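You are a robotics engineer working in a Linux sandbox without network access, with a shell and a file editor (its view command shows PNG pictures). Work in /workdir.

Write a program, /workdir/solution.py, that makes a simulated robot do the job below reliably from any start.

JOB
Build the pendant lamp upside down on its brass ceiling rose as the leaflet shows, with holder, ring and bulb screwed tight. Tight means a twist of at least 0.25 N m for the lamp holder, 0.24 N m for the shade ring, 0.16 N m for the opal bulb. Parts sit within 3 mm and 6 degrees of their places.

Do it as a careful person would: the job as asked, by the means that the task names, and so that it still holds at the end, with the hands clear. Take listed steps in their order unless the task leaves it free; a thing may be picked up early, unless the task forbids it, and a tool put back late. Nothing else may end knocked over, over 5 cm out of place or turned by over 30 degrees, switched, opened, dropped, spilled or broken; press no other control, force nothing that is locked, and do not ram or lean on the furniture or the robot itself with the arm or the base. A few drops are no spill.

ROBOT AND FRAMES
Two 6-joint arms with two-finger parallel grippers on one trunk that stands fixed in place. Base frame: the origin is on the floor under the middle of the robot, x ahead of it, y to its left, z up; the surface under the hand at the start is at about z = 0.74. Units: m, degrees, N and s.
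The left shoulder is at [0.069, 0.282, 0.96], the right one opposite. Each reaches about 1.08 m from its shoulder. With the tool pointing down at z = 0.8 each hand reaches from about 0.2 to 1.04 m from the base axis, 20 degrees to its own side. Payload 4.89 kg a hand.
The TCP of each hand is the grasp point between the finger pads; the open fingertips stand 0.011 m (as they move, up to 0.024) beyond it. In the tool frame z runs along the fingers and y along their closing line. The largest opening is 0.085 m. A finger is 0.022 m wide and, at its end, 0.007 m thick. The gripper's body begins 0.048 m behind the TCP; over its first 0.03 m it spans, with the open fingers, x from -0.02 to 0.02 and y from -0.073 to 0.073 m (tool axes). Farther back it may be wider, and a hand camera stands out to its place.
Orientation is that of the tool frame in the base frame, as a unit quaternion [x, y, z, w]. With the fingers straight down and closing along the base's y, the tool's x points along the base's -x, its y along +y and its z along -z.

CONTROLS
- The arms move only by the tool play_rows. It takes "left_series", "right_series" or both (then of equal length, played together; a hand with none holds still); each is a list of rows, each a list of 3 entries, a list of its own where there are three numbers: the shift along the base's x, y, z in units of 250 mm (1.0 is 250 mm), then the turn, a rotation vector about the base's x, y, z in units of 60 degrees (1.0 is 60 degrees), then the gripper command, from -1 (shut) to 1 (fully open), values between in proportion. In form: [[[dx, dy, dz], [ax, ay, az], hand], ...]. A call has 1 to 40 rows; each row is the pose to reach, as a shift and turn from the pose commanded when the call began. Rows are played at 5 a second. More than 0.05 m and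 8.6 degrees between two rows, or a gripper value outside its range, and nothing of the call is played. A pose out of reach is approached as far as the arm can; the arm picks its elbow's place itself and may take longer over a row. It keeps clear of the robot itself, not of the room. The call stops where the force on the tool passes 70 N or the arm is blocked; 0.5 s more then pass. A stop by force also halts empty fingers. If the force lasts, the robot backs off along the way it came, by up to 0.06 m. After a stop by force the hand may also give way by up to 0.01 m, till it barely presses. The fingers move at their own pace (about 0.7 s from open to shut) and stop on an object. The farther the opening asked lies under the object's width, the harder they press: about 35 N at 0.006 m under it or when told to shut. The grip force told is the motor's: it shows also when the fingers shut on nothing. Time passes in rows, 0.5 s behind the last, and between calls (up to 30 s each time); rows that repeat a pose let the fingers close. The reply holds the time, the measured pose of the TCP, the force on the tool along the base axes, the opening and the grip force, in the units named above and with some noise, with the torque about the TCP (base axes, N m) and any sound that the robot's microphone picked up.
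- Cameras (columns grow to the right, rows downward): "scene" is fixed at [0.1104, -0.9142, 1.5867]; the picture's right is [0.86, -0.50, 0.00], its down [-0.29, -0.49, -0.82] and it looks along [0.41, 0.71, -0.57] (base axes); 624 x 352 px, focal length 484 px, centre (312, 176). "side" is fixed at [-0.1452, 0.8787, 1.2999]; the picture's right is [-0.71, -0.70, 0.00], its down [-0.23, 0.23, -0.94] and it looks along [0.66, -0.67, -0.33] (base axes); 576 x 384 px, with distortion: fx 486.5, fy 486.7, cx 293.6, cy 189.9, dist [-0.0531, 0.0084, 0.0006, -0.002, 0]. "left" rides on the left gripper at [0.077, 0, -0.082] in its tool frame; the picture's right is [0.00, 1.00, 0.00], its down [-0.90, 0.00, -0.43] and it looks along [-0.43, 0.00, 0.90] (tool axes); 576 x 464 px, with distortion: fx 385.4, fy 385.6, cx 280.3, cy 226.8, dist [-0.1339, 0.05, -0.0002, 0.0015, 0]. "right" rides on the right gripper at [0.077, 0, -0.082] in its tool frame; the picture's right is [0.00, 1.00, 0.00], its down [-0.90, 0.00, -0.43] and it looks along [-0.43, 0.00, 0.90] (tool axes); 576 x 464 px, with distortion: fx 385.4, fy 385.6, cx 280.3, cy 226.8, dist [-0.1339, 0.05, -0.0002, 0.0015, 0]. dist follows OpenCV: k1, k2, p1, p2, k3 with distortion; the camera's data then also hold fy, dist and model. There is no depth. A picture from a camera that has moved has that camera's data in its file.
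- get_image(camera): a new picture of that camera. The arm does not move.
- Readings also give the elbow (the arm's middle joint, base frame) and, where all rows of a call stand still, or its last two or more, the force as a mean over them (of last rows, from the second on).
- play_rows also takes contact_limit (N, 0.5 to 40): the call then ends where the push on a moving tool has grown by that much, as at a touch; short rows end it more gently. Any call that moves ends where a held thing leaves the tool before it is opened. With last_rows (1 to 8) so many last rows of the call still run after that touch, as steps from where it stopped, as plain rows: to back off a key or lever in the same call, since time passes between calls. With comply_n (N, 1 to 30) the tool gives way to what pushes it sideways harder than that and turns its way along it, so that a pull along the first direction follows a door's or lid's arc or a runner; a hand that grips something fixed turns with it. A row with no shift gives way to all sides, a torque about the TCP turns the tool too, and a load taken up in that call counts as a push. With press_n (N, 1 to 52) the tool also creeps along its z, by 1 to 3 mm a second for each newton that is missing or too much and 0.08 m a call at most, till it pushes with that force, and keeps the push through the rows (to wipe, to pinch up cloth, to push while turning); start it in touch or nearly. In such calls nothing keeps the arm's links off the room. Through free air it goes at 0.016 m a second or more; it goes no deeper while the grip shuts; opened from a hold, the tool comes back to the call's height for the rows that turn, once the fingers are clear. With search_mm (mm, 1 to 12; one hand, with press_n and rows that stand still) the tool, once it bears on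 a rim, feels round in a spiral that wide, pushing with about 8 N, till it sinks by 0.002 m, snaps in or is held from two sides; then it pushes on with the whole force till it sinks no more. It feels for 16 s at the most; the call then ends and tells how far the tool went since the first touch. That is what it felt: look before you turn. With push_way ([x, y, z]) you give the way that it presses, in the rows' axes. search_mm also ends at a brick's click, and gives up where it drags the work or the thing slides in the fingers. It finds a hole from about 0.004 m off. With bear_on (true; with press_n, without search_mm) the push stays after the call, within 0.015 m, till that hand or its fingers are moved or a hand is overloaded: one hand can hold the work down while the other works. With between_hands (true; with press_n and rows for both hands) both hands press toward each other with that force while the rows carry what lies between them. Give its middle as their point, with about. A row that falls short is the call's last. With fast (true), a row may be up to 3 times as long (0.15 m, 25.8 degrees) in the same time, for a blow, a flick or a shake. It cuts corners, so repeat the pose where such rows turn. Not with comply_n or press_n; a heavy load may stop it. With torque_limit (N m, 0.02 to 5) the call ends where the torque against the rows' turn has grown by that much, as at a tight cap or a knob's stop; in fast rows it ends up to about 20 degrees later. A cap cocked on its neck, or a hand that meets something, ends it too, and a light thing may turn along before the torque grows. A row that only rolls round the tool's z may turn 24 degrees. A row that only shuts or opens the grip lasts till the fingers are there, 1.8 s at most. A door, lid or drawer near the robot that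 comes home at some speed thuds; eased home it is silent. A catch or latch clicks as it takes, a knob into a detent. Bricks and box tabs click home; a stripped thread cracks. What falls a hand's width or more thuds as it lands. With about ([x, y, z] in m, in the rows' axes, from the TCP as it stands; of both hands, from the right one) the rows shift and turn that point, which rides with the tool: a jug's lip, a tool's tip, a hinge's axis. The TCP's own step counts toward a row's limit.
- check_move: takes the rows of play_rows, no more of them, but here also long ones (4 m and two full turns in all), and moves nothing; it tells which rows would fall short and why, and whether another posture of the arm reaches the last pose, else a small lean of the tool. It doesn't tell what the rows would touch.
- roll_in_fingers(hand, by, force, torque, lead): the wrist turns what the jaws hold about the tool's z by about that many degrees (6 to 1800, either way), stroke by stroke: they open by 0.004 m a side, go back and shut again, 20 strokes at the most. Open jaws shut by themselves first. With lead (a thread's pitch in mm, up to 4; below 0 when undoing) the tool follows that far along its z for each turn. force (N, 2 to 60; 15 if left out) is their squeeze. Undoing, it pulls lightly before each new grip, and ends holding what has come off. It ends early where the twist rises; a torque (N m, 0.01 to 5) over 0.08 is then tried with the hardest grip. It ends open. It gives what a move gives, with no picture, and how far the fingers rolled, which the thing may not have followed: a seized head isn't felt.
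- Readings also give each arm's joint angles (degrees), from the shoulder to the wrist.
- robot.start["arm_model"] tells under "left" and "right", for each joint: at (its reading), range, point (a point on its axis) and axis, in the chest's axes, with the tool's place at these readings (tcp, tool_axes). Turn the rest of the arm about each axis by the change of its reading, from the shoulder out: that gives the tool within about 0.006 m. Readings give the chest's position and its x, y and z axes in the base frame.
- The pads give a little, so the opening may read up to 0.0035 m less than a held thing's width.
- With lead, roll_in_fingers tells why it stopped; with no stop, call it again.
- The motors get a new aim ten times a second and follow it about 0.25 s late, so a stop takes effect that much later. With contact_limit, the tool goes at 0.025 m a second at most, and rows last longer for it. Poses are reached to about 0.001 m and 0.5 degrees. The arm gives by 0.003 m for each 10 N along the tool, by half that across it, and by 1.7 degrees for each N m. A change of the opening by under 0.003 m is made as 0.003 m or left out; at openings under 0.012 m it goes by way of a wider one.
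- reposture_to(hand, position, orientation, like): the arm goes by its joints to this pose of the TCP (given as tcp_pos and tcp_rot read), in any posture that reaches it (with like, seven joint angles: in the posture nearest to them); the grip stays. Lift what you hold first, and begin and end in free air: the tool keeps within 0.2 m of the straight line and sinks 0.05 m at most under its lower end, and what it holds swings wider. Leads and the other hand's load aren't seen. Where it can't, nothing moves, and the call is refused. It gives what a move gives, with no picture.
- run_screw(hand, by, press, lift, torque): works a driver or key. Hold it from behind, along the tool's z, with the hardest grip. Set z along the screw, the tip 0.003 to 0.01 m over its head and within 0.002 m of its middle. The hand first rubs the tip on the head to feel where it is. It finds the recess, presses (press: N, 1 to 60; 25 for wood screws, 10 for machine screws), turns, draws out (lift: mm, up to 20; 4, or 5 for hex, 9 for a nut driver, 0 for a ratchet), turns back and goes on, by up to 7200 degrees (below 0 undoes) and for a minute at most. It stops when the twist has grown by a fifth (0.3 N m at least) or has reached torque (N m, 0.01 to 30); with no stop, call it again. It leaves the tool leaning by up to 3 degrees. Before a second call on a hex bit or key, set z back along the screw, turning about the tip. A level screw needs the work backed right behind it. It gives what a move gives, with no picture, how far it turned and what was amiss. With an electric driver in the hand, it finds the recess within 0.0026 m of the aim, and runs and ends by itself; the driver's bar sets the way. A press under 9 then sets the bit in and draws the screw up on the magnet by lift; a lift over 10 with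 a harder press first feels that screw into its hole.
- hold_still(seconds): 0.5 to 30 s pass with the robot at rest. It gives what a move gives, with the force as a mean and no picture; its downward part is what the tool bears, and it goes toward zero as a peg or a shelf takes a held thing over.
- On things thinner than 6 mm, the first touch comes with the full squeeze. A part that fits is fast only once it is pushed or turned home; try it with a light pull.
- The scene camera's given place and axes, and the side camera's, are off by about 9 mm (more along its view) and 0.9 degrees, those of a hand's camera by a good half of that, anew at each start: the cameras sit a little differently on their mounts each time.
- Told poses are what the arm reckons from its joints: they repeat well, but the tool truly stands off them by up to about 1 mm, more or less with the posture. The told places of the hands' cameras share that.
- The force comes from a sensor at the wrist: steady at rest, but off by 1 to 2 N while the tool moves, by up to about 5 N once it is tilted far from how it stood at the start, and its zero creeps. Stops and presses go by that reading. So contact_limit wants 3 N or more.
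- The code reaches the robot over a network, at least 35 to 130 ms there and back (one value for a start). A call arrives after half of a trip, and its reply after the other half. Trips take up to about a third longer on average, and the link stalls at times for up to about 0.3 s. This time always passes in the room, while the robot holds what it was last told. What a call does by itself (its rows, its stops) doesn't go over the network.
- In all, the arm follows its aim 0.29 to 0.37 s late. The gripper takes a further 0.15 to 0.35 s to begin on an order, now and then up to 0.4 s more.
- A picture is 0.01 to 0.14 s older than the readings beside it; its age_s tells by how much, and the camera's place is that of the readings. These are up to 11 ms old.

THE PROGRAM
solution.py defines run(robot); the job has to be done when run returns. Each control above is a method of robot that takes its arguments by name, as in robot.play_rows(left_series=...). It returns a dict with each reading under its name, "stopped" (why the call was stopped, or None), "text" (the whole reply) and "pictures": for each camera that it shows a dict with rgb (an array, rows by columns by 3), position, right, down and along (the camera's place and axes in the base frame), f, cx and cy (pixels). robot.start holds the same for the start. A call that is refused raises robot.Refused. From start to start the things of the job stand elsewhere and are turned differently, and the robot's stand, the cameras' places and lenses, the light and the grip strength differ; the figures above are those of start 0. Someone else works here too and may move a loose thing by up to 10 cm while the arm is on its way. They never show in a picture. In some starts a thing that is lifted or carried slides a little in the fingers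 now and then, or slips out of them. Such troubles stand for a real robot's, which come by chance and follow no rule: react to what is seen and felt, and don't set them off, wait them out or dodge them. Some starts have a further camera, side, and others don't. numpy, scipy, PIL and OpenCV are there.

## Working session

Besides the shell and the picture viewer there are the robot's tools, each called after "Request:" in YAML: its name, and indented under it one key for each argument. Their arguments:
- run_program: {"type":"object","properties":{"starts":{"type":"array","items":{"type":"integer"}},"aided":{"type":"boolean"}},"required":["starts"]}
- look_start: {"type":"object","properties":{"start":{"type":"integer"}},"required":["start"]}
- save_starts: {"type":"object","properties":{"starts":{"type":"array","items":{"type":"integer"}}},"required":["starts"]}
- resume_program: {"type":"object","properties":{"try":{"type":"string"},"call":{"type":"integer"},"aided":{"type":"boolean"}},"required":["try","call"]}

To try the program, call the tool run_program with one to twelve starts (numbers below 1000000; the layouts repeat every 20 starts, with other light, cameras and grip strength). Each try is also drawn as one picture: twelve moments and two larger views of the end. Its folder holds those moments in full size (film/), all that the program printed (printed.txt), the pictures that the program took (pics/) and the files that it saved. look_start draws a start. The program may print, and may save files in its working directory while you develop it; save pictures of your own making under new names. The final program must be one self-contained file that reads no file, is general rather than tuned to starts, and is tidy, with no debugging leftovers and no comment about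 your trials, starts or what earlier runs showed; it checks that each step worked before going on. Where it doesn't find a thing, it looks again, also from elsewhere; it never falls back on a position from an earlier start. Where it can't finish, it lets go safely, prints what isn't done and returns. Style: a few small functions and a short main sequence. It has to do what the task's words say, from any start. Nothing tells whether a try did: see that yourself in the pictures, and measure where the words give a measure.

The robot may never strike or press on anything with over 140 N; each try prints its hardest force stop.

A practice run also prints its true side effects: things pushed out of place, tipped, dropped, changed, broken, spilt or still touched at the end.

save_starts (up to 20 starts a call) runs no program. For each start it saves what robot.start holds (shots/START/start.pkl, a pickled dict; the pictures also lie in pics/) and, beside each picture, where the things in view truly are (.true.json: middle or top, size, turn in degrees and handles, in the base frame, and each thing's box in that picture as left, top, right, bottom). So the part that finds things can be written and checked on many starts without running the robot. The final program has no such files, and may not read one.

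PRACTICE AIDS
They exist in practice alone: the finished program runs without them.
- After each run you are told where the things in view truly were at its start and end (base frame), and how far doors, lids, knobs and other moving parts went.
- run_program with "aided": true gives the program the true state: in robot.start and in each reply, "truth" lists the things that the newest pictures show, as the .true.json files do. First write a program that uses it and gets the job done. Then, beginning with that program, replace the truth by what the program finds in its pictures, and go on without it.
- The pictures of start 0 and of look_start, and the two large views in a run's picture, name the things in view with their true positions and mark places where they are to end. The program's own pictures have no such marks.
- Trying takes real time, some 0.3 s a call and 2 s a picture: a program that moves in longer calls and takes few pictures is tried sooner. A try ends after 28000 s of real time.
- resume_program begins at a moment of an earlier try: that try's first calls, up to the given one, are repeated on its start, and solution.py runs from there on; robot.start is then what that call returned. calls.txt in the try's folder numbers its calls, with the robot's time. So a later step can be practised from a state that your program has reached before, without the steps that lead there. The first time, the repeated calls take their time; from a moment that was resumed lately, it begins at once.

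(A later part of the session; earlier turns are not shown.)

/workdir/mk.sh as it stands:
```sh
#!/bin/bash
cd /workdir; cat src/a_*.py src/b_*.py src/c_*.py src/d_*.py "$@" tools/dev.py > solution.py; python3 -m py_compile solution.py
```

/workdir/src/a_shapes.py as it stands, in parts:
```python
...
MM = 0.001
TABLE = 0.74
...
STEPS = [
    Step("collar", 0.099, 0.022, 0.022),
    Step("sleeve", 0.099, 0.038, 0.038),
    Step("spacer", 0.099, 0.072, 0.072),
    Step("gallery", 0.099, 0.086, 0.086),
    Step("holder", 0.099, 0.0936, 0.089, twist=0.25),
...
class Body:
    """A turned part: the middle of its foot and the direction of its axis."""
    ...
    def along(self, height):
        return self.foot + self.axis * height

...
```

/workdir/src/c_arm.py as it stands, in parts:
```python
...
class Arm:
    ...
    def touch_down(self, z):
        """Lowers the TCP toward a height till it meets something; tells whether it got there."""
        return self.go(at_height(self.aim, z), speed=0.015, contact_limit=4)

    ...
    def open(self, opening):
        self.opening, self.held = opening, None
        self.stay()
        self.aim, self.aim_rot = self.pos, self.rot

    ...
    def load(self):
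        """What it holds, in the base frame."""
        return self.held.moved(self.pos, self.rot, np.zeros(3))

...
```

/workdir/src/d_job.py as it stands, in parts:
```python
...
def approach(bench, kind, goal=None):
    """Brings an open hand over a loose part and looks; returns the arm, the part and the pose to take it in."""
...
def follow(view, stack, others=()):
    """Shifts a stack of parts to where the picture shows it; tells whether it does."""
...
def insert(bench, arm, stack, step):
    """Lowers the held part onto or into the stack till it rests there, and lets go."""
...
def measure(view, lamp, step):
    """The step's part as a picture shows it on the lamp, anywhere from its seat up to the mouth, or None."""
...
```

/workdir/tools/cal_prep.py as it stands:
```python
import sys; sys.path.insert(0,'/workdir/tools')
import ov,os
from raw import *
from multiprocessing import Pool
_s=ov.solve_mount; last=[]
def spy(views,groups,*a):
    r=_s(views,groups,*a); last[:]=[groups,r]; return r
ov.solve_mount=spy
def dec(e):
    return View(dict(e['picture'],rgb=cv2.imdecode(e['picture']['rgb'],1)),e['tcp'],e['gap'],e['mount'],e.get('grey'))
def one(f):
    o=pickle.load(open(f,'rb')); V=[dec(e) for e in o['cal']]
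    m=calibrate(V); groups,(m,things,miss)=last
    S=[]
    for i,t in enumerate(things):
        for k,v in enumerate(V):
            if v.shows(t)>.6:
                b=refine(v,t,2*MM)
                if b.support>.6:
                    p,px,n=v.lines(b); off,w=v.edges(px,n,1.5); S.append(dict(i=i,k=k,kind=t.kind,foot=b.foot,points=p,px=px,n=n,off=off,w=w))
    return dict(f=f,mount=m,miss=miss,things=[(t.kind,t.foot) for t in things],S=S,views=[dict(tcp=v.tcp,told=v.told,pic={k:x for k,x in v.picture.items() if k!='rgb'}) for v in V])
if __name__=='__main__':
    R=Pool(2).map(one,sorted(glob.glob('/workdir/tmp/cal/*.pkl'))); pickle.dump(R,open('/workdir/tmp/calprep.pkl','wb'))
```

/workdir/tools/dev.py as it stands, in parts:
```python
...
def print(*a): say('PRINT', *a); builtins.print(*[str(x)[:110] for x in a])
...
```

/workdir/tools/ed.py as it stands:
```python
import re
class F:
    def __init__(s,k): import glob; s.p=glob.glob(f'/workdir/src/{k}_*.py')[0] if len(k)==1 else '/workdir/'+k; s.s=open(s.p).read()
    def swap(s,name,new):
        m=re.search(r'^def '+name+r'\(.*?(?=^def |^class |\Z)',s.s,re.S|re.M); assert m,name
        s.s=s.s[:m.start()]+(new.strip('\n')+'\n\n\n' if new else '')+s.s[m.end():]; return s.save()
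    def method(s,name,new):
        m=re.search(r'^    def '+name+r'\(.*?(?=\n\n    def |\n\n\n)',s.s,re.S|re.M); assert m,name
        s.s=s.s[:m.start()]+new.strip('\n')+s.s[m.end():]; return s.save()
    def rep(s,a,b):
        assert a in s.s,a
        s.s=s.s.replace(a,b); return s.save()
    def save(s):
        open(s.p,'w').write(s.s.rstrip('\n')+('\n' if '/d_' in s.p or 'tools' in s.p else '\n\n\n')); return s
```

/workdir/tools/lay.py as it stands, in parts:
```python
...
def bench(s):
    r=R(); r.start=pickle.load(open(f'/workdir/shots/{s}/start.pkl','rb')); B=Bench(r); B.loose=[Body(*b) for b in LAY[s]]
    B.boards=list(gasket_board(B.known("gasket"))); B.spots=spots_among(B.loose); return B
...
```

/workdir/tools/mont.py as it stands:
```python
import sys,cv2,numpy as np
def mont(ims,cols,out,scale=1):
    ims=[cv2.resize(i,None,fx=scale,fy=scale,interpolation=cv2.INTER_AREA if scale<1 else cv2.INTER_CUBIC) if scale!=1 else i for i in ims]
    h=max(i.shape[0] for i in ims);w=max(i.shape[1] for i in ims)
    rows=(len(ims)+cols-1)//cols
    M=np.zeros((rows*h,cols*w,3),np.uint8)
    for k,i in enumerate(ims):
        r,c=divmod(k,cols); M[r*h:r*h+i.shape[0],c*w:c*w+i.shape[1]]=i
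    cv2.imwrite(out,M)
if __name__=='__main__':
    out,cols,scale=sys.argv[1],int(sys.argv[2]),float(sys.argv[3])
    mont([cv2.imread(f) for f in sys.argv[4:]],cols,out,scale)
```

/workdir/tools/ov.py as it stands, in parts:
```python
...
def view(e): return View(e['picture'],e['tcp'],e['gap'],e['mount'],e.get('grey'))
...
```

```bash
cd /workdir && sed -n 311,610p src/d*.py
```

```text
def find_stack(bench, stack):
    """Looks over the table for a stack that has been moved."""
    widest = max(stack, key=lambda body: body.radius)
    for views in bench.sweeps(widest.foot):
        seen = [new for view in views for new in sightings(view, [widest])]
        best = max(seen, key=lambda new: new.score, default=None)
        if best is not None and best.score > 0.25:
            stack[:] = [body.moved(best.foot - widest.foot) for body in stack]
            return
    raise Trouble(f"the {widest.kind} is nowhere to be seen")


def best_yaw(bench, arm, stack, step, shunned):
    """The heading of the hand with which the held part is best lowered onto the stack."""
    tree = obstacles([thing for thing in bench.things() if thing not in stack[1:]])
    return min(range(-150, 151, 10), key=lambda yaw: sum(abs(yaw - other) < 35 for other in shunned)
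               + arm.strain(*upright_pose(arm.held, stack[0].along(step.mouth + 0.03), yaw))
               + arm.crowding(tree, *upright_pose(arm.held, stack[0].along(step.rest), yaw), spread(step.kind)))


def line_up(bench, arm, stack, step):
    """Carries the held part to just over the stack's mouth, by what the camera shows of both."""
    low, shunned = step.mouth + 0.015, []
    hover = high = max(low, cloud(stack)[:, 2].max() - TABLE + 0.014)
    for _ in range(6):
        yaw = best_yaw(bench, arm, stack, step, shunned)
        bench.travel(arm, *upright_pose(arm.held, stack[0].along(hover), yaw))
        view, seen = arm.look(), list(stack)
        need(arm.grips(step.kind), f"the {step.kind} slipped out of the fingers")
        load = check_hold(arm, view, stack)
        need(arm.held.tilt > 180 - step.lean, f"the {step.kind} has turned in the fingers")
        if not follow(view, seen, [load]):
            find_stack(bench, stack)
            hover, shunned = high, shunned + [yaw]
            continue
        steep = view.tool.apply(UP)[2] < -0.88  # a slanting look places it less well
        if steep or apart(seen[0].foot, stack[0].foot) > 3 * MM:
            stack[:] = seen
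        if not load.support:
            shunned.append(yaw)
        elif load.tilt < 3 and apart(load.foot, stack[0].foot) < 5 * MM and hover == low:
            return arm.settle(*upright_pose(arm.held, stack[0].along(step.mouth + 0.005), yaw))
        hover = low
    raise Trouble(f"the {step.kind} can't be lined up")


def insert(bench, arm, stack, step):
    """Lowers the held part onto or into the stack till it rests there, and lets go."""
    thin = step.kind == "gasket"
    slack = 9 * MM if thin else 2.5 * MM  # the finger inside a gasket lands on the holder first
    for attempt in range(4):
        line_up(bench, arm, stack, step)
        rest = arm.pos[2] - arm.load().foot[2] + TABLE + step.rest
        arm.touch_down(rest - 6 * MM)
        if arm.pos[2] > rest + slack and arm.grips(step.kind):
            if attempt:
                arm.stay(3, press_n=5, search_mm=3, push_way=[0, 0, -1])
            arm.touch_down(rest - 6 * MM)
        if arm.pos[2] < rest + slack or not arm.grips(step.kind):
            arm.open(PARTS[step.kind].width + (0.008 if thin else 0.014))
            return
    raise Trouble(f"the {step.kind} doesn't go on")


def stuck_gaskets(view, lamp, step):
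    """Fits of a gasket that sits at a slant on the holder. Seen edge-on it would fit any straight line."""
    for yaw, (tilt, aside) in product(range(0, 360, 20), [(15, 0), (28, 0), (36, 0.009), (50, 0.009)]):
        foot = lamp[0].along(step.mouth - 0.007) + turn(UP, yaw).apply(X * aside)
        guess = Body("gasket", foot, (turn(UP, yaw) * turn(Y, tilt)).apply(UP))
        body = refine_freely(view, guess, 3 * MM + aside * 0.7, lamp)
        if abs(unit(view.eye - body.foot) @ body.axis) > 0.3:
            yield body


def measure(view, lamp, step):
    """The step's part as a picture shows it on the lamp, anywhere from its seat up to the mouth, or None."""
    found = []
    for z in np.arange(step.seat, step.mouth + 4 * MM, 6 * MM):
        guess = slide(view, Body(step.kind, lamp[0].along(z)), UP * 3 * MM, view.tool.apply(Y) * MM, lamp)
        found.append(fit(view, guess, freedoms([X * MM, Y * MM, UP * 3 * MM]), lamp))
    if step.kind == "gasket" and max(body.support for body in found) < 0.7:
        found += stuck_gaskets(view, lamp, step)
    enough = {"collar": 0.41, "ring": 0.53, "shade": 0.53}.get(step.kind, 0.62)
    found = [body for body in found if body.support > enough and body.foot[2] > TABLE + step.seat - 2.5 * MM]
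    return max((body for body in found if view.paint(body, lamp) > 0.25), key=lambda body: body.support, default=None)


def inspect(bench, step, wrist=0):
    """Looks at the lamp, first with the wrist at this angle; returns the arm and the step's part, if seen."""
    seen = False
    for angle in (wrist, wrist - 50, wrist - 100):
        part = Body(step.kind, bench.lamp[0].along(step.rest))
        over = at_height(part.foot, max(TABLE + step.mouth, part.foot[2] + part.height) + 0.03)
        arm = min(bench.arms, key=lambda arm: (arm.strain(over, DOWN) > 100,
                                               apart(arm.shoulder, over) + 0.1 * apart(arm.pos, over)))
        bench.travel(arm, over, turn(UP, angle - arm.posture(over, DOWN)[1]) * DOWN, max(spread(step.kind), 0.06))
        view = arm.look()
        seen = follow(view, bench.lamp, [part])
        if not seen:
            find_stack(bench, bench.lamp)
        elif body := measure(view, bench.lamp, step):
            return arm, body
    need(seen, "the lamp isn't where it seems to be")
    return arm, None


def take_hold(arm, body):
    """Grips a part on the lamp from straight above; returns the twist that the idle wrist reads."""
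    part = PARTS[body.kind]
    pos = body.along(part.tips + tip_reach(part.width))
    arm.settle(at_height(pos, arm.aim[2]), arm.aim_rot)
    arm.touch_down(pos[2])
    need(arm.pos[2] < pos[2] + 3 * MM, f"the fingers met something on their way to the {body.kind}")
    arm.stay(3)
    idle = arm.torque[2]
    arm.shut_on(body.kind)
    return idle


def let_go(arm, kind):
    """Takes the push off without turning back, and opens."""
    arm.go(at_height(arm.aim, max(arm.aim[2], arm.pos[2] - MM)))
    arm.open(PARTS[kind].width + 0.014)


def tighten(arm, body, twist):
    """Turns a snug part on in small steps, pressing so that the rose holds on the table; tells whether it is tight."""
    idle, z, felt, press = take_hold(arm, body), arm.pos[2], [0], 8
    for _ in range(30):
        arm.spin(-4, pace=2.1, press_n=min(press, 28))
        if arm.pos[2] < z - 4 * MM:  # the fingers have slid down
            let_go(arm, body.kind)
            arm.rise(z + 2 * MM)
            idle, press = take_hold(arm, body), 8
            continue
        felt, press = felt + [arm.torque[2] - idle], press + 1
        if felt[-1] > twist and max(felt[:-1]) > 0.86 * twist:
            return True
    return False


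def screw(bench, step):
    """Screws a part that rests on its thread down to its seat, and tight with as much to spare as the grip allows."""
    snug, tight, spare = False, False, 1.5
    for _ in range(14):
        arm, body = inspect(bench, step, 60 if snug else 160)
        need(body, f"the {step.kind} isn't on its thread")
        body = Body(step.kind, at_height(bench.lamp[0].foot, max(body.foot[2], TABLE + step.seat)))
        if snug and body.foot[2] < TABLE + step.seat + 2 * MM:
            tight, spare = tighten(arm, body, spare * step.twist), max(spare - 0.125, 1.1)
        else:
            take_hold(arm, body)
            if snug:  # it binds above its seat
                arm.spin(100, pace=12, press_n=2)
            snug = not arm.spin(-160 - arm.wrist, pace=12, press_n=5, torque_limit=0.1)
        let_go(arm, step.kind)
        if tight:
            return
    raise Trouble(f"the {step.kind} doesn't get tight")


def press_home(bench, arm, gasket, step):
    """Pushes a gasket that has stuck down the holder with the fingertips, its high side first."""
    over = bench.lamp[0].along(step.mouth + 0.045)
    rot = min((turn(UP, gasket.heading + side) * DOWN for side in (90, -90)), key=lambda rot: arm.strain(over, rot))
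    bench.travel(arm, over, rot, 0.043)
    arm.settle(over, rot)
    home = TABLE + step.seat + gasket.height + tip_reach(arm.opening)
    for _ in range(3):
        arm.go(at_height(arm.aim, home), speed=0.01, contact_limit=12)


def stand_bulb(bench):
    """Stands the bulb, if it lies, in its wooden block, from where it can be taken from above."""
    if approach(bench, "bulb")[1].tilt > 45:
        block = [approach(bench, "block")[1]]
        insert(bench, pick(bench, "bulb", block[0].along(0.06)), block, INTO_BLOCK)
        bench.loose = [body for body in bench.loose if body.kind != "block"]
        bench.loose += block + [Body("bulb", block[0].along(INTO_BLOCK.seat))]
        need(approach(bench, "bulb")[1].tilt < 45, "the bulb doesn't stand in its block")


def building_site(bench):
    """A place that the lamp can get to, that the arms reach well and where it bars the way to no loose part."""
    rose = bench.lamp[0]
    spots = np.r_[[rose.foot], bench.spots]
    reach = np.array([apart(spots, arm.shoulder) for arm in bench.arms])
    cost = apart(spots, rose.foot) + 8 * np.maximum(reach.max(0) - 0.865, 0) + 30 * np.maximum(reach.min(0) - 0.845, 0)
    cost += 10 * sum(np.maximum(body.radius + 0.09 - apart(spots, body.middle), 0) for body in bench.loose)
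    for kind in ("ring", "bulb", "gasket"):
        room = np.max([apart(spots, body.middle) for body in bench.known(kind)] or [1], axis=0)
        cost += 10 * np.maximum(0.16 - room, 0)
    tree = cKDTree(cloud(bench.loose + bench.boards)[:, :2])
    for spot in spots[np.argsort(cost)[:np.sum(cost < cost[0] - 0.2)]]:
        room = tree.query(np.linspace(rose.foot, spot, 12)[:, :2])[0] - rose.radius
        if room.min() >= min(room[0], 0.004) and room[-1] > 0.015:
            return spot
    return rose.foot


def make_room(bench, step):
    """Shifts the lamp, just off the table, to where there is room to go on, if need be and if the fingers get at it."""
    blocked = bench.lamp[-1].kind == "gallery" or any(body.foot[2] > TABLE + 0.07 for body in bench.loose)
    if blocked or apart(building_site(bench), bench.lamp[0].foot) < MM:
        return
    arm = inspect(bench, step)[0]
    shift = building_site(bench) - bench.lamp[0].foot
    handle = [part for part in bench.lamp if part.kind in ("rose", "holder", "ring")][-1]
    covered = TABLE + step.seat + 3 * MM - handle.along(PARTS[handle.kind].tips)[2]
    arm.open(spread(handle.kind))
    take_hold(arm, handle.moved(UP * max(covered, 0)))
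    z = arm.pos[2]
    arm.go(arm.aim + UP * 0.008, speed=0.02)
    arm.go(arm.aim + shift, speed=0.04)
    arm.touch_down(z - 2 * MM)
    arm.open(spread(handle.kind))
    bench.lamp = [part.moved(shift) for part in bench.lamp]


def find_rose(bench):
    """Takes a close look at the rose, on which the lamp is built."""
    bench.lamp = [approach(bench, "rose")[1]]
    bench.loose.remove(bench.lamp[0])


def fit_part(bench, step):
    """One step of the leaflet, checked with the camera. A second try first sees how far the first has come."""
    body = inspect(bench, step)[1] if bench.tried else None
    if body is None or body.foot[2] > TABLE + step.rest + 2.5 * MM or body.tilt > 25:
        if body:  # it hangs at the mouth and is taken up again
            bench.take_stock([[body]], -1)
        else:
            bench.search(step.kind)
            make_room(bench, step)
            if step.kind == "bulb":
                stand_bulb(bench)
        arm = fetch(bench, step.kind, bench.lamp[0].along(step.mouth + 0.03))
        try:
            insert(bench, arm, bench.lamp, step)
        finally:
            bench.top = max(bench.top, TABLE + step.mouth + Body(step.kind, UP).height)
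    if step.twist:
        screw(bench, step)
    arm, body = inspect(bench, step)
    if step.kind == "gasket" and body and body.foot[2] > TABLE + step.seat + 2 * MM and body.tilt < 33:
        press_home(bench, arm, body, step)
        body = inspect(bench, step)[1]
    need(body and body.foot[2] < TABLE + step.seat + 2.5 * MM, f"the {step.kind} isn't on its seat")
    bench.lamp.append(Body(step.kind, bench.lamp[0].along(step.seat)))
    bench.top = cloud(bench.lamp)[:, 2].max()


def free_hands(bench):
    """Puts down what a hand still holds, glass where it came from, and opens both."""
    for arm in bench.arms:
        if arm.held is None or arm.squeeze < 8 or arm.gap < 1.5 * MM:
            arm.open(min(arm.gap + 0.012, 0.085))
        elif arm.held.kind in ("shade", "bulb"):
            pos, rot = arm.source
            bench.travel(arm, pos + UP * 0.03, rot)
            set_down(bench, arm, pos[2])
        else:
            tip_up(bench, arm)


def retire(bench):
    """Takes both hands away, empty."""
    free_hands(bench)
    for arm in bench.arms:
        bench.hop(arm, arm.home, DOWN)


def persist(bench, task, *details):
    """Tries a task a few times; tells whether it was done."""
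    bench.tried, bench.refuted = [], []
    for attempt in range(8):
        try:
            if attempt:
                free_hands(bench)
            task(bench, *details)
            return True
        except bench.troubles as trouble:
            print(f"Trouble: {trouble}.")
    return False


def run(robot):
    bench, todo = Bench(robot), list(STEPS)
    if persist(bench, get_bearings) and persist(bench, find_rose):
        persist(bench, stand_bulb)
        while todo and persist(bench, fit_part, todo[0]):
            todo.pop(0)
    persist(bench, retire)
    print("Not fitted: " + ", ".join(step.kind for step in todo) + "." if todo else "The lamp is built.")
```

```bash
cd /workdir && ls tools runs | head -150 && cat tools/t_g.py && cat tools/dev.py && cat sh.sh tr.sh
```

```text
runs:
002_start0
003_start0
004_start0
005_start0
006_start0
007_start0
008_start0
009_start0
010_start0
011_start0
012_start0
013_start20
013_start21
013_start22
013_start23
013_start24
013_start25
013_start26
013_start27
013_start28
013_start29
014_start30
014_start31
014_start32
014_start33
014_start34
014_start35
014_start36
014_start37
014_start38
014_start39
015_start0
016_start20
016_start21
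016_start22
017_start20
017_start21
017_start22
017_start23
018_start24
018_start25
018_start26
018_start27
018_start28
018_start29
019_start25
019_start26
019_start28
020_start30
020_start31
020_start32
020_start33
020_start34
020_start35
020_start36
020_start37
020_start38
020_start39
021_start30
021_start32
021_start38
021_start40
021_start41
021_start42
021_start43
021_start44
021_start46
021_start47
021_start49
022_start38
022_start44
022_start46
022_start47
022_start49
023_start38
023_start44
023_start46
023_start47
023_start49
024_start44
025_start38
025_start46
025_start47
025_start49
026_start50
026_start52
027_start51
027_start53
027_start54
027_start55
027_start56
027_start57
027_start58
027_start59
027_start65
027_start68
028_start54
029_start54
030_start54
031_start54
032_start54
033_start60
033_start61
033_start62
033_start63
033_start64
033_start66
034_start60
034_start63
034_start64
034_start66
035_start62
035_start63
035_start64
035_start66
036_start49
036_start63
037_start49
037_start63
038_start100
038_start101
038_start102
038_start103
038_start104
038_start105
038_start106
038_start107
038_start108
038_start109
039_start102
040_start102
041_start102
042_start102
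043_start102
044_start110
044_start111
044_start112
044_start113
044_start114
044_start115
044_start116
044_start117
044_start118
044_start119
045_start120
045_start121
045_start122
045_start123
045_start124
import sys,time; sys.path.insert(0,'/workdir/tools')
from ov import *
from multiprocessing import Pool
Body.__repr__ = lambda b: f"<{((b.foot-UP*TABLE)*1000).round().astype(int)} t{b.tilt:.0f} h{b.heading:.0f} s{b.support:.2f}>"
def one(r):
  L=load(r); out=[]
  for e in L:
    if e.get('inspect') in (5,7):
        lamp=[Body('rose',e['lamp'])]; lamp+=[Body(s.kind,lamp[0].along(s.seat)) for s in STEPS[:e['inspect']]]
        t=time.process_time(); b=measure(view(e),lamp,STEPS[e['inspect']]); out.append((b if b.tilt else 'ok') if b else round(time.process_time()-t))
  return r,out
for r in Pool(4).map(one,sys.argv[1:]): print(*r)

# ---------------------------------------------------------------- development aids
import pickle, time, functools, builtins
np.set_printoptions(suppress=True, precision=4, linewidth=200)
LOG, TRACE, NOW = [], [], [0]
def say(*a): TRACE.append(f'{NOW[0]:.0f} '+' '.join(str(x) for x in a))
def print(*a): say('PRINT', *a); builtins.print(*[str(x)[:110] for x in a])
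_look = Arm.look
def _logged_look(self):
    gi = self.robot.get_image; box = {}
    class Spy:
        @staticmethod
        def get_image(camera): box.update(gi(camera=camera)); return box
    real, self.robot = self.robot, Spy
    try: v = _look(self)
    finally: self.robot = real
    v.n = len(LOG)
    LOG.append(dict(picture=v.picture, tcp=v.tcp, gap=v.gap, mount=self.mount.copy(), grey=v.grey, side=self.side, t=self.reply['t'], bodies=[], truth=box.get('truth')))
    say('  look', v.n)
    return v
Arm.look = _logged_look
def mark(v, *bodies):
    if hasattr(v, 'n'): LOG[v.n]['bodies'] += [(b.kind, b.foot, b.axis, b.support) for b in bodies if b is not None]
def state(a):
    return ' '.join(str(x) for x in (a.side[0], (a.pos*1000).round(1), 'tilt', round(float(np.degrees(np.arccos(min(1,-a.rot.apply(UP)[2])))),1), 'F', a.force, 'T', a.torque[2], 'gap', round(a.gap*1000, 1), a.squeeze, 'w', a.wrist, (a.reply['stopped'] or '').replace('stopped in row','stop').replace(' hand)',')')[:120], extra(a.reply)))
def show(a, tag=''): say(tag, state(a))
def extra(r):
    return ' | '.join(l for l in r['text'].split('\n') if not l.startswith(('left_', 'right_', 't:', 'chest', 'stopped')) and 'joints allow' not in l)[:200]
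_play = Arm.play; CALLS = [0]
def _logged_play(self, steps, **o):
    r = _play(self, steps, **o); NOW[0] = self.reply['t']; CALLS[0] += 1
    say('    play', CALLS[0]+len(LOG), ','.join(f'{k[:5]}={v}' for k, v in o.items()), state(self)); return r
Arm.play = _logged_play
Body.__repr__ = lambda b: f"<{b.kind} {((b.foot-UP*TABLE)*1000).round(1)}" + (f" ax {b.axis.round(2)}" if b.tilt > .01 else '') + f" s{b.support:.2f}>"
Arm.__repr__ = lambda a: a.side
def wrap(name, after=None):
    f = globals().get(name)
    if f is None: return
    @functools.wraps(f)
    def g(*a, **k):
        if after is None: say('>>', name, *[x.kind if isinstance(x, Step) else x for x in a if isinstance(x, (str, Step, Arm))])
        r = f(*a, **k)
        if after: after(r, *a)
        return r
    globals()[name] = g
for n in 'get_bearings tip_up pick insert screw tighten unhook press_home fit_part stand_bulb find_rose take_hold set_down find_stack retire free_hands'.split(): wrap(n)
wrap('recognise', lambda r, v, b, o: (mark(v, r or b), say('  recognise', r, r and round(v.paint(r, o), 2))))
wrap('check_hold', lambda r, a, v, o: (mark(v, r), say('  hold', r, round(180 - a.held.tilt))))
wrap('follow', lambda r, v, s, o=(): (mark(v, *s), say('  follow', r, s[0])))
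wrap('measure', lambda r, v, lamp, st: (r and mark(v, r), LOG[v.n].update(inspect=STEPS.index(st), lamp=lamp[0].foot), say('  measure', r, r and round(v.paint(r, lamp), 2))))
wrap('calibrate', lambda r, v: say('  mount', None if r is None else (r*1000).round(1)))
wrap('building_site', lambda r, b: say('  site', ((r-b.lamp[0].foot)*1000).round(), b.lamp[0], {x.kind: int(apart(x.middle, b.lamp[0].foot)*1000) for x in b.loose}))
wrap('plan_grasp', lambda r, b, body, g: say('  plan', body, r[1], 'cost', round(r[0], 1), (r[3]*DOWN.inv()).as_euler('ZYX', degrees=True).round(), np.round(r[1].posture(r[2], r[3]), 2)))
_run = run
def run(robot):
    t0 = time.process_time()
    try:
        _run(robot)
    finally:
        say('cpu', round(time.process_time()-t0))
        for e in LOG: e['picture'] = dict(e['picture'], rgb=cv2.imencode('.png', e['picture']['rgb'])[1])
        pickle.dump(LOG, open('log.pkl', 'wb')); open('trace.txt', 'w').write('\n'.join(TRACE)+'\n')
#!/bin/bash
awk '/conta=4/{p=4} /look/{p=0} /play/{if(p>0&&p--!=2)print;next} !/follow|measure None|free_hands|retire/' /workdir/runs/$1/trace.txt | cut -c1-${W:-122} | awk '/look/{l=$3;next}{print l, $0}'
#!/bin/bash
# usage: tr.sh run pattern before after [p]   (p: with plays)
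d=$(ls -d /workdir/runs/*$([[ $1 == *_* ]] && echo $1 || echo _start$1) | tail -1)
if [ -n "$5" ]; then cat $d/trace.txt; else grep -v '    play' $d/trace.txt; fi | grep -m1 -B$3 -A$4 -- "$2" | cut -c1-${W:-170}
```

```bash
cd /workdir && cat tools/ov.py && nproc && ls runs | tail -45 && ls runs/045_start121 && ls runs/055_start132 | head && cat tools/cal_all.py
```

```text
import sys,pickle,glob,numpy as np,cv2
from mont import mont
src=''.join(open(f).read() for f in sorted(glob.glob('/workdir/src/[abcd]*.py'))); exec(src)
def rundir(r): return sorted(glob.glob('/workdir/runs/'+(str(r) if '_' in str(r) else f'*_start{r}')))[-1]
def load(r):
    L=pickle.load(open(rundir(r)+'/log.pkl','rb'))
    for e in L:
        if e['picture']['rgb'].ndim<3: e['picture']['rgb']=cv2.imdecode(e['picture']['rgb'],1)
    return L
def view(e): return View(e['picture'],e['tcp'],e['gap'],e['mount'],e.get('grey'))
def draw(e,n='',bodies=None,sc=1,dots=True):
    v=view(e); im=cv2.resize(e['picture']['rgb'][...,::-1].copy(),None,fx=sc,fy=sc,interpolation=cv2.INTER_CUBIC if sc>1 else cv2.INTER_AREA)
    B=bodies if bodies is not None else [Body(*b[:3]) for b in e['bodies']]
    if dots:
        cs,_=cv2.findContours(v.open.astype(np.uint8),cv2.RETR_LIST,cv2.CHAIN_APPROX_SIMPLE); cv2.drawContours(im,[(c*sc).astype(int) for c in cs],-1,(120,60,0))
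        for b in B:
            for u in v.lines(b,[o for o in B if o is not b and o.kind!=b.kind])[1]:
                x,y=np.round((u+.5)*sc-.5).astype(int)
                if 0<=y<im.shape[0] and 0<=x<im.shape[1]: im[y,x]=(255,0,255)
    im=im[::-1,::-1].copy(); cv2.putText(im,f"{n} {e['side'][0]} t{e['t']:.0f}",(5,im.shape[0]-8),0,.5,(0,255,255)); return im
if __name__=='__main__':
    L=load(sys.argv[1]); sc=float(sys.argv[2]); cols=int(sys.argv[3]); idx=[int(i) for i in sys.argv[4:]] or range(len(L))
    mont([draw(L[i],i%len(L),sc=abs(sc),dots=sc>0) for i in idx],cols,'/workdir/tmp/a.png')
2
043_start102
044_start110
044_start111
044_start112
044_start113
044_start114
044_start115
044_start116
044_start117
044_start118
044_start119
045_start120
045_start121
045_start122
045_start123
045_start124
045_start125
045_start126
045_start127
045_start128
045_start129
045_start130
045_start131
046_start121
047_start121
048_start121
049_start121
050_start121
051_start121
052_start121
053_start102
054_start128
055_start132
055_start133
055_start134
055_start135
055_start136
055_start137
055_start138
055_start139
055_start140
055_start141
056_start134
056_start140
057_start140
calls.txt
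film
film.png
log.pkl
pics
printed.txt
solution.py
trace.txt
calls.txt
film
film.png
pics
printed.txt
solution.py
from cal_eval import *
def go(r):
    m=calibrate([dec(e) for e in pickle.load(open(r['f'],'rb'))['cal']])
    return m
ms=Pool(2).map(go,R); pickle.dump({r['f']:m for r,m in zip(R,ms)},open('/workdir/tmp/newm.pkl','wb')); print('none',[r['f'] for r,m in zip(R,ms) if m is None])
M=np.array([metrics(r,m) if m is not None else [np.nan]*4 for r,m in zip(R,ms)]); D=M-np.nanmedian(M,0)
print('med',np.nanmedian(M,0).round(2),'sd',np.nanstd(D,0).round(2),'max',np.nanmax(abs(D),0).round(2),[R[i]['f'][-8:-4] for i in np.nanargmax(abs(D),0)])
```

```bash
cd /workdir && python3 - <<'E'
import pickle
d=pickle.load(open('tmp/newm.pkl','rb')); print(len(d), list(d)[:3], list(d)[-6:])
E
python3 - <<'E'
import sys; sys.path.insert(0,'/workdir/tools')
from ed import F
F('a').rep('"gasket": [(20.5, 0, 0), (27.7, 0.2, 0), (27.9, 3.9, 1), (20.2, 3.9, 1)]','"gasket": [(20.6, 0, 0), (27.8, 0.2, 0), (28, 4, 1), (20.3, 4, 1)]')
F('d').rep("body.foot[2] > TABLE + step.seat - 2.5 * MM]","body.foot[2] > TABLE + step.seat - 4 * MM]")
E
cat tools/cal_eval.py
```

```text
104 ['/workdir/tmp/cal/110l.pkl', '/workdir/tmp/cal/111l.pkl', '/workdir/tmp/cal/111r.pkl'] ['/workdir/tmp/cal/65l.pkl', '/workdir/tmp/cal/65r.pkl', '/workdir/tmp/cal/66l.pkl', '/workdir/tmp/cal/66r.pkl', '/workdir/tmp/cal/68l.pkl', '/workdir/tmp/cal/68r.pkl']
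from cal_prep import *
R=pickle.load(open('/workdir/tmp/calprep.pkl','rb')); T=pickle.load(open('/workdir/tmp/caltest.pkl','rb'))
def light(d):
    v=View.__new__(View); v.tcp,v.told,v.picture=d['tcp'],d['told'],d.get('pic'); v.tool=Rot.from_matrix(v.told@CAMERA_AXES.T); return v
def metrics(r,m):
    o={k:[] for k in('bar','lx','ly','hy')}
    for t in T[r['f']]:
        v=light(t); v.set_mount(m); W=lambda p:v.eye+v.axes@p
        def at(p,z): ray=v.axes@p; return v.eye+ray*(z-v.eye[2])/ray[2]
        if t['t']=='bar': o['bar'].append(W(t['p'])[2]-TABLE-.015)
        elif t['t']=='held': o['hy'].append(v.tool.inv().apply(W(t['p'])-v.tcp)[1])
        else:
            d=v.tool.inv().apply(at(t['p'],t['z'])-at(t['q'],TABLE+.01)); o['lx'].append(d[0]); o['ly'].append(d[1])
    return [np.mean(x)*1000 if x else np.nan for x in o.values()]
def solve(r,shape=0.,low=1.,prior=30,kinds=None):
    V=[light(d) for d in r['views']]; S=r['S']
    for v in V: v.set_mount(r['mount'])
    C=[V[s['k']].project(s['foot']+UP*.015) for s in S]
    def res(g):
        for v in V: v.set_mount(g[:6])
        P=g[6:].reshape(-1,2); out=[g[:6]*prior]
        for s,c in zip(S,C):
            v=V[s['k']]; k=low if s['k']>2 else 1
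            if shape and s['k']>2 and (kinds is None or s['kind'] in kinds):
                e=((v.project(s['points']+at_height(P[s['i']]-s['foot'][:2],0))-s['px'])*s['n']).sum(1)-s['off']
                out.append(e*s['w']*shape*(abs(s['off'])<1))
            else: out.append(k*(v.project(at_height(P[s['i']],TABLE+.015))-c))
        return np.concatenate(out)
    g=np.concatenate([r['mount']]+[t[1][:2] for t in r['things']])
    return least_squares(res,g,loss='soft_l1',f_scale=.3,x_scale=MM,xtol=1e-4,ftol=1e-4).x[:6]
def job(a): return metrics(a[0],solve(a[0],**a[1]) if a[1] else a[0]['mount'])
def report(**k):
    M=np.array(Pool(2).map(job,[(r,k) for r in R])); D=M-np.nanmedian(M,0)
    print(k,'med',np.nanmedian(M,0).round(2),'sd',np.nanstd(D,0).round(2),'max',np.nanmax(abs(D),0).round(2),[R[i]['f'][-8:-4] for i in np.nanargmax(abs(D),0)],flush=True)
if __name__=='__main__':
    report()
    for s in (.1,.25,.6): report(shape=s)
    for s in (.25,.6): report(shape=s,kinds=['rose'])
```

```bash
cd /workdir && cat > tools/t_fp.py <<'E'
import sys,time,os; sys.path.insert(0,'/workdir/tools')
from ov import *
from multiprocessing import Pool
NM=pickle.load(open('/workdir/tmp/newm.pkl','rb'))
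def one(r):
    L=load(r); n=r.split('start')[1]; out=[]
    last={}
    for i,e in enumerate(L):
        if 'inspect' in e: last.setdefault(e['inspect'],[]).append(i)
    for k,idx in last.items():
        e=L[idx[-1]]
        if not any(b[0]==STEPS[k].kind for b in e['bodies']): continue
        m=NM.get(f"/workdir/tmp/cal/{n}{e['side'][0]}.pkl")
        if m is None: continue
        e['mount']=m; v=view(e)
        lamp=[Body('rose',e['lamp'])]; lamp+=[Body(s.kind,lamp[0].along(s.seat)) for s in STEPS[:k]]
        follow(v,lamp,[Body(STEPS[k].kind,lamp[0].along(STEPS[k].rest))])
        b=measure(v,lamp,STEPS[k])
        out.append((r,k,'tp',None if b is None else ((b.foot[2]-TABLE-STEPS[k].seat)*1000,b.support)))
        if k<9:
            lamp.append(Body(STEPS[k].kind,lamp[0].along(STEPS[k].seat)))
            b=measure(v,lamp,STEPS[k+1])
            out.append((r,k+1,'fp',None if b is None else ((b.foot[2]-TABLE-STEPS[k+1].seat)*1000,b.support)))
    return out
runs=[os.path.basename(d) for d in sorted(glob.glob('/workdir/runs/04[45]_*')) if os.path.exists(d+'/log.pkl')]
A=sum(Pool(2).map(one,runs,1),[])
for k in range(10):
    tp=[a for a in A if a[1]==k and a[2]=='tp']; z=np.array([a[3] for a in tp if a[3]])
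    print(k,STEPS[k].kind,len(tp),'miss',[a[0] for a in tp if not a[3]],'z mean %.2f min %.2f max %.2f'%(z[:,0].mean(),z[:,0].min(),z[:,0].max()),'sup min %.2f'%z[:,1].min(),'FP',[(a[0],np.round(a[3],2).tolist()) for a in A if a[1]==k and a[2]=='fp' and a[3]])
E
time python3 tools/t_fp.py
```

```text
0 collar 21 miss [] z mean -0.51 min -3.24 max 1.17 sup min 0.45 FP []
1 sleeve 21 miss [] z mean 0.31 min -0.58 max 0.82 sup min 0.74 FP []
2 spacer 21 miss [] z mean -0.32 min -1.40 max 0.57 sup min 0.78 FP []
3 gallery 21 miss [] z mean -0.06 min -0.77 max 0.48 sup min 0.82 FP []
4 holder 21 miss [] z mean -0.25 min -1.20 max 0.33 sup min 0.70 FP []
5 gasket 21 miss [] z mean 0.60 min -0.23 max 1.22 sup min 0.78 FP []
6 shade 22 miss [] z mean -0.00 min -0.95 max 0.50 sup min 0.95 FP []
7 gasket 21 miss [] z mean 0.32 min -0.48 max 1.11 sup min 0.82 FP []
8 ring 22 miss [] z mean 0.43 min -0.19 max 0.83 sup min 0.68 FP []
9 bulb 21 miss [] z mean 0.09 min -0.54 max 1.15 sup min 0.85 FP []
real	5m40.937s
user	10m11.452s
sys	0m1.755s
```

```bash
cd /workdir && python3 - <<'E'
import sys; sys.path.insert(0,'/workdir/tools')
from ed import F
F('d').rep('''    """Takes a loose part up; returns the arm that holds it."""
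    arm, body, pos, rot = approach(bench, kind, goal)
    bench.tried.append(rot)
''','''    """Takes a loose part up, a thin one a little deeper at each try; returns the arm that holds it."""
    arm, body, pos, rot = approach(bench, kind, goal)
    z = pos[2] - (kind == "gasket") * min(len(bench.tried), 3) * MM
    bench.tried.append(rot)
''').rep("arm.touch_down(pos[2] if pos[2] > floor + 2 * MM else floor - 0.5 * MM)","arm.touch_down(z if z > floor + 2 * MM else floor - 0.5 * MM)")
E
./mk.sh
```

```text
(no output)
```

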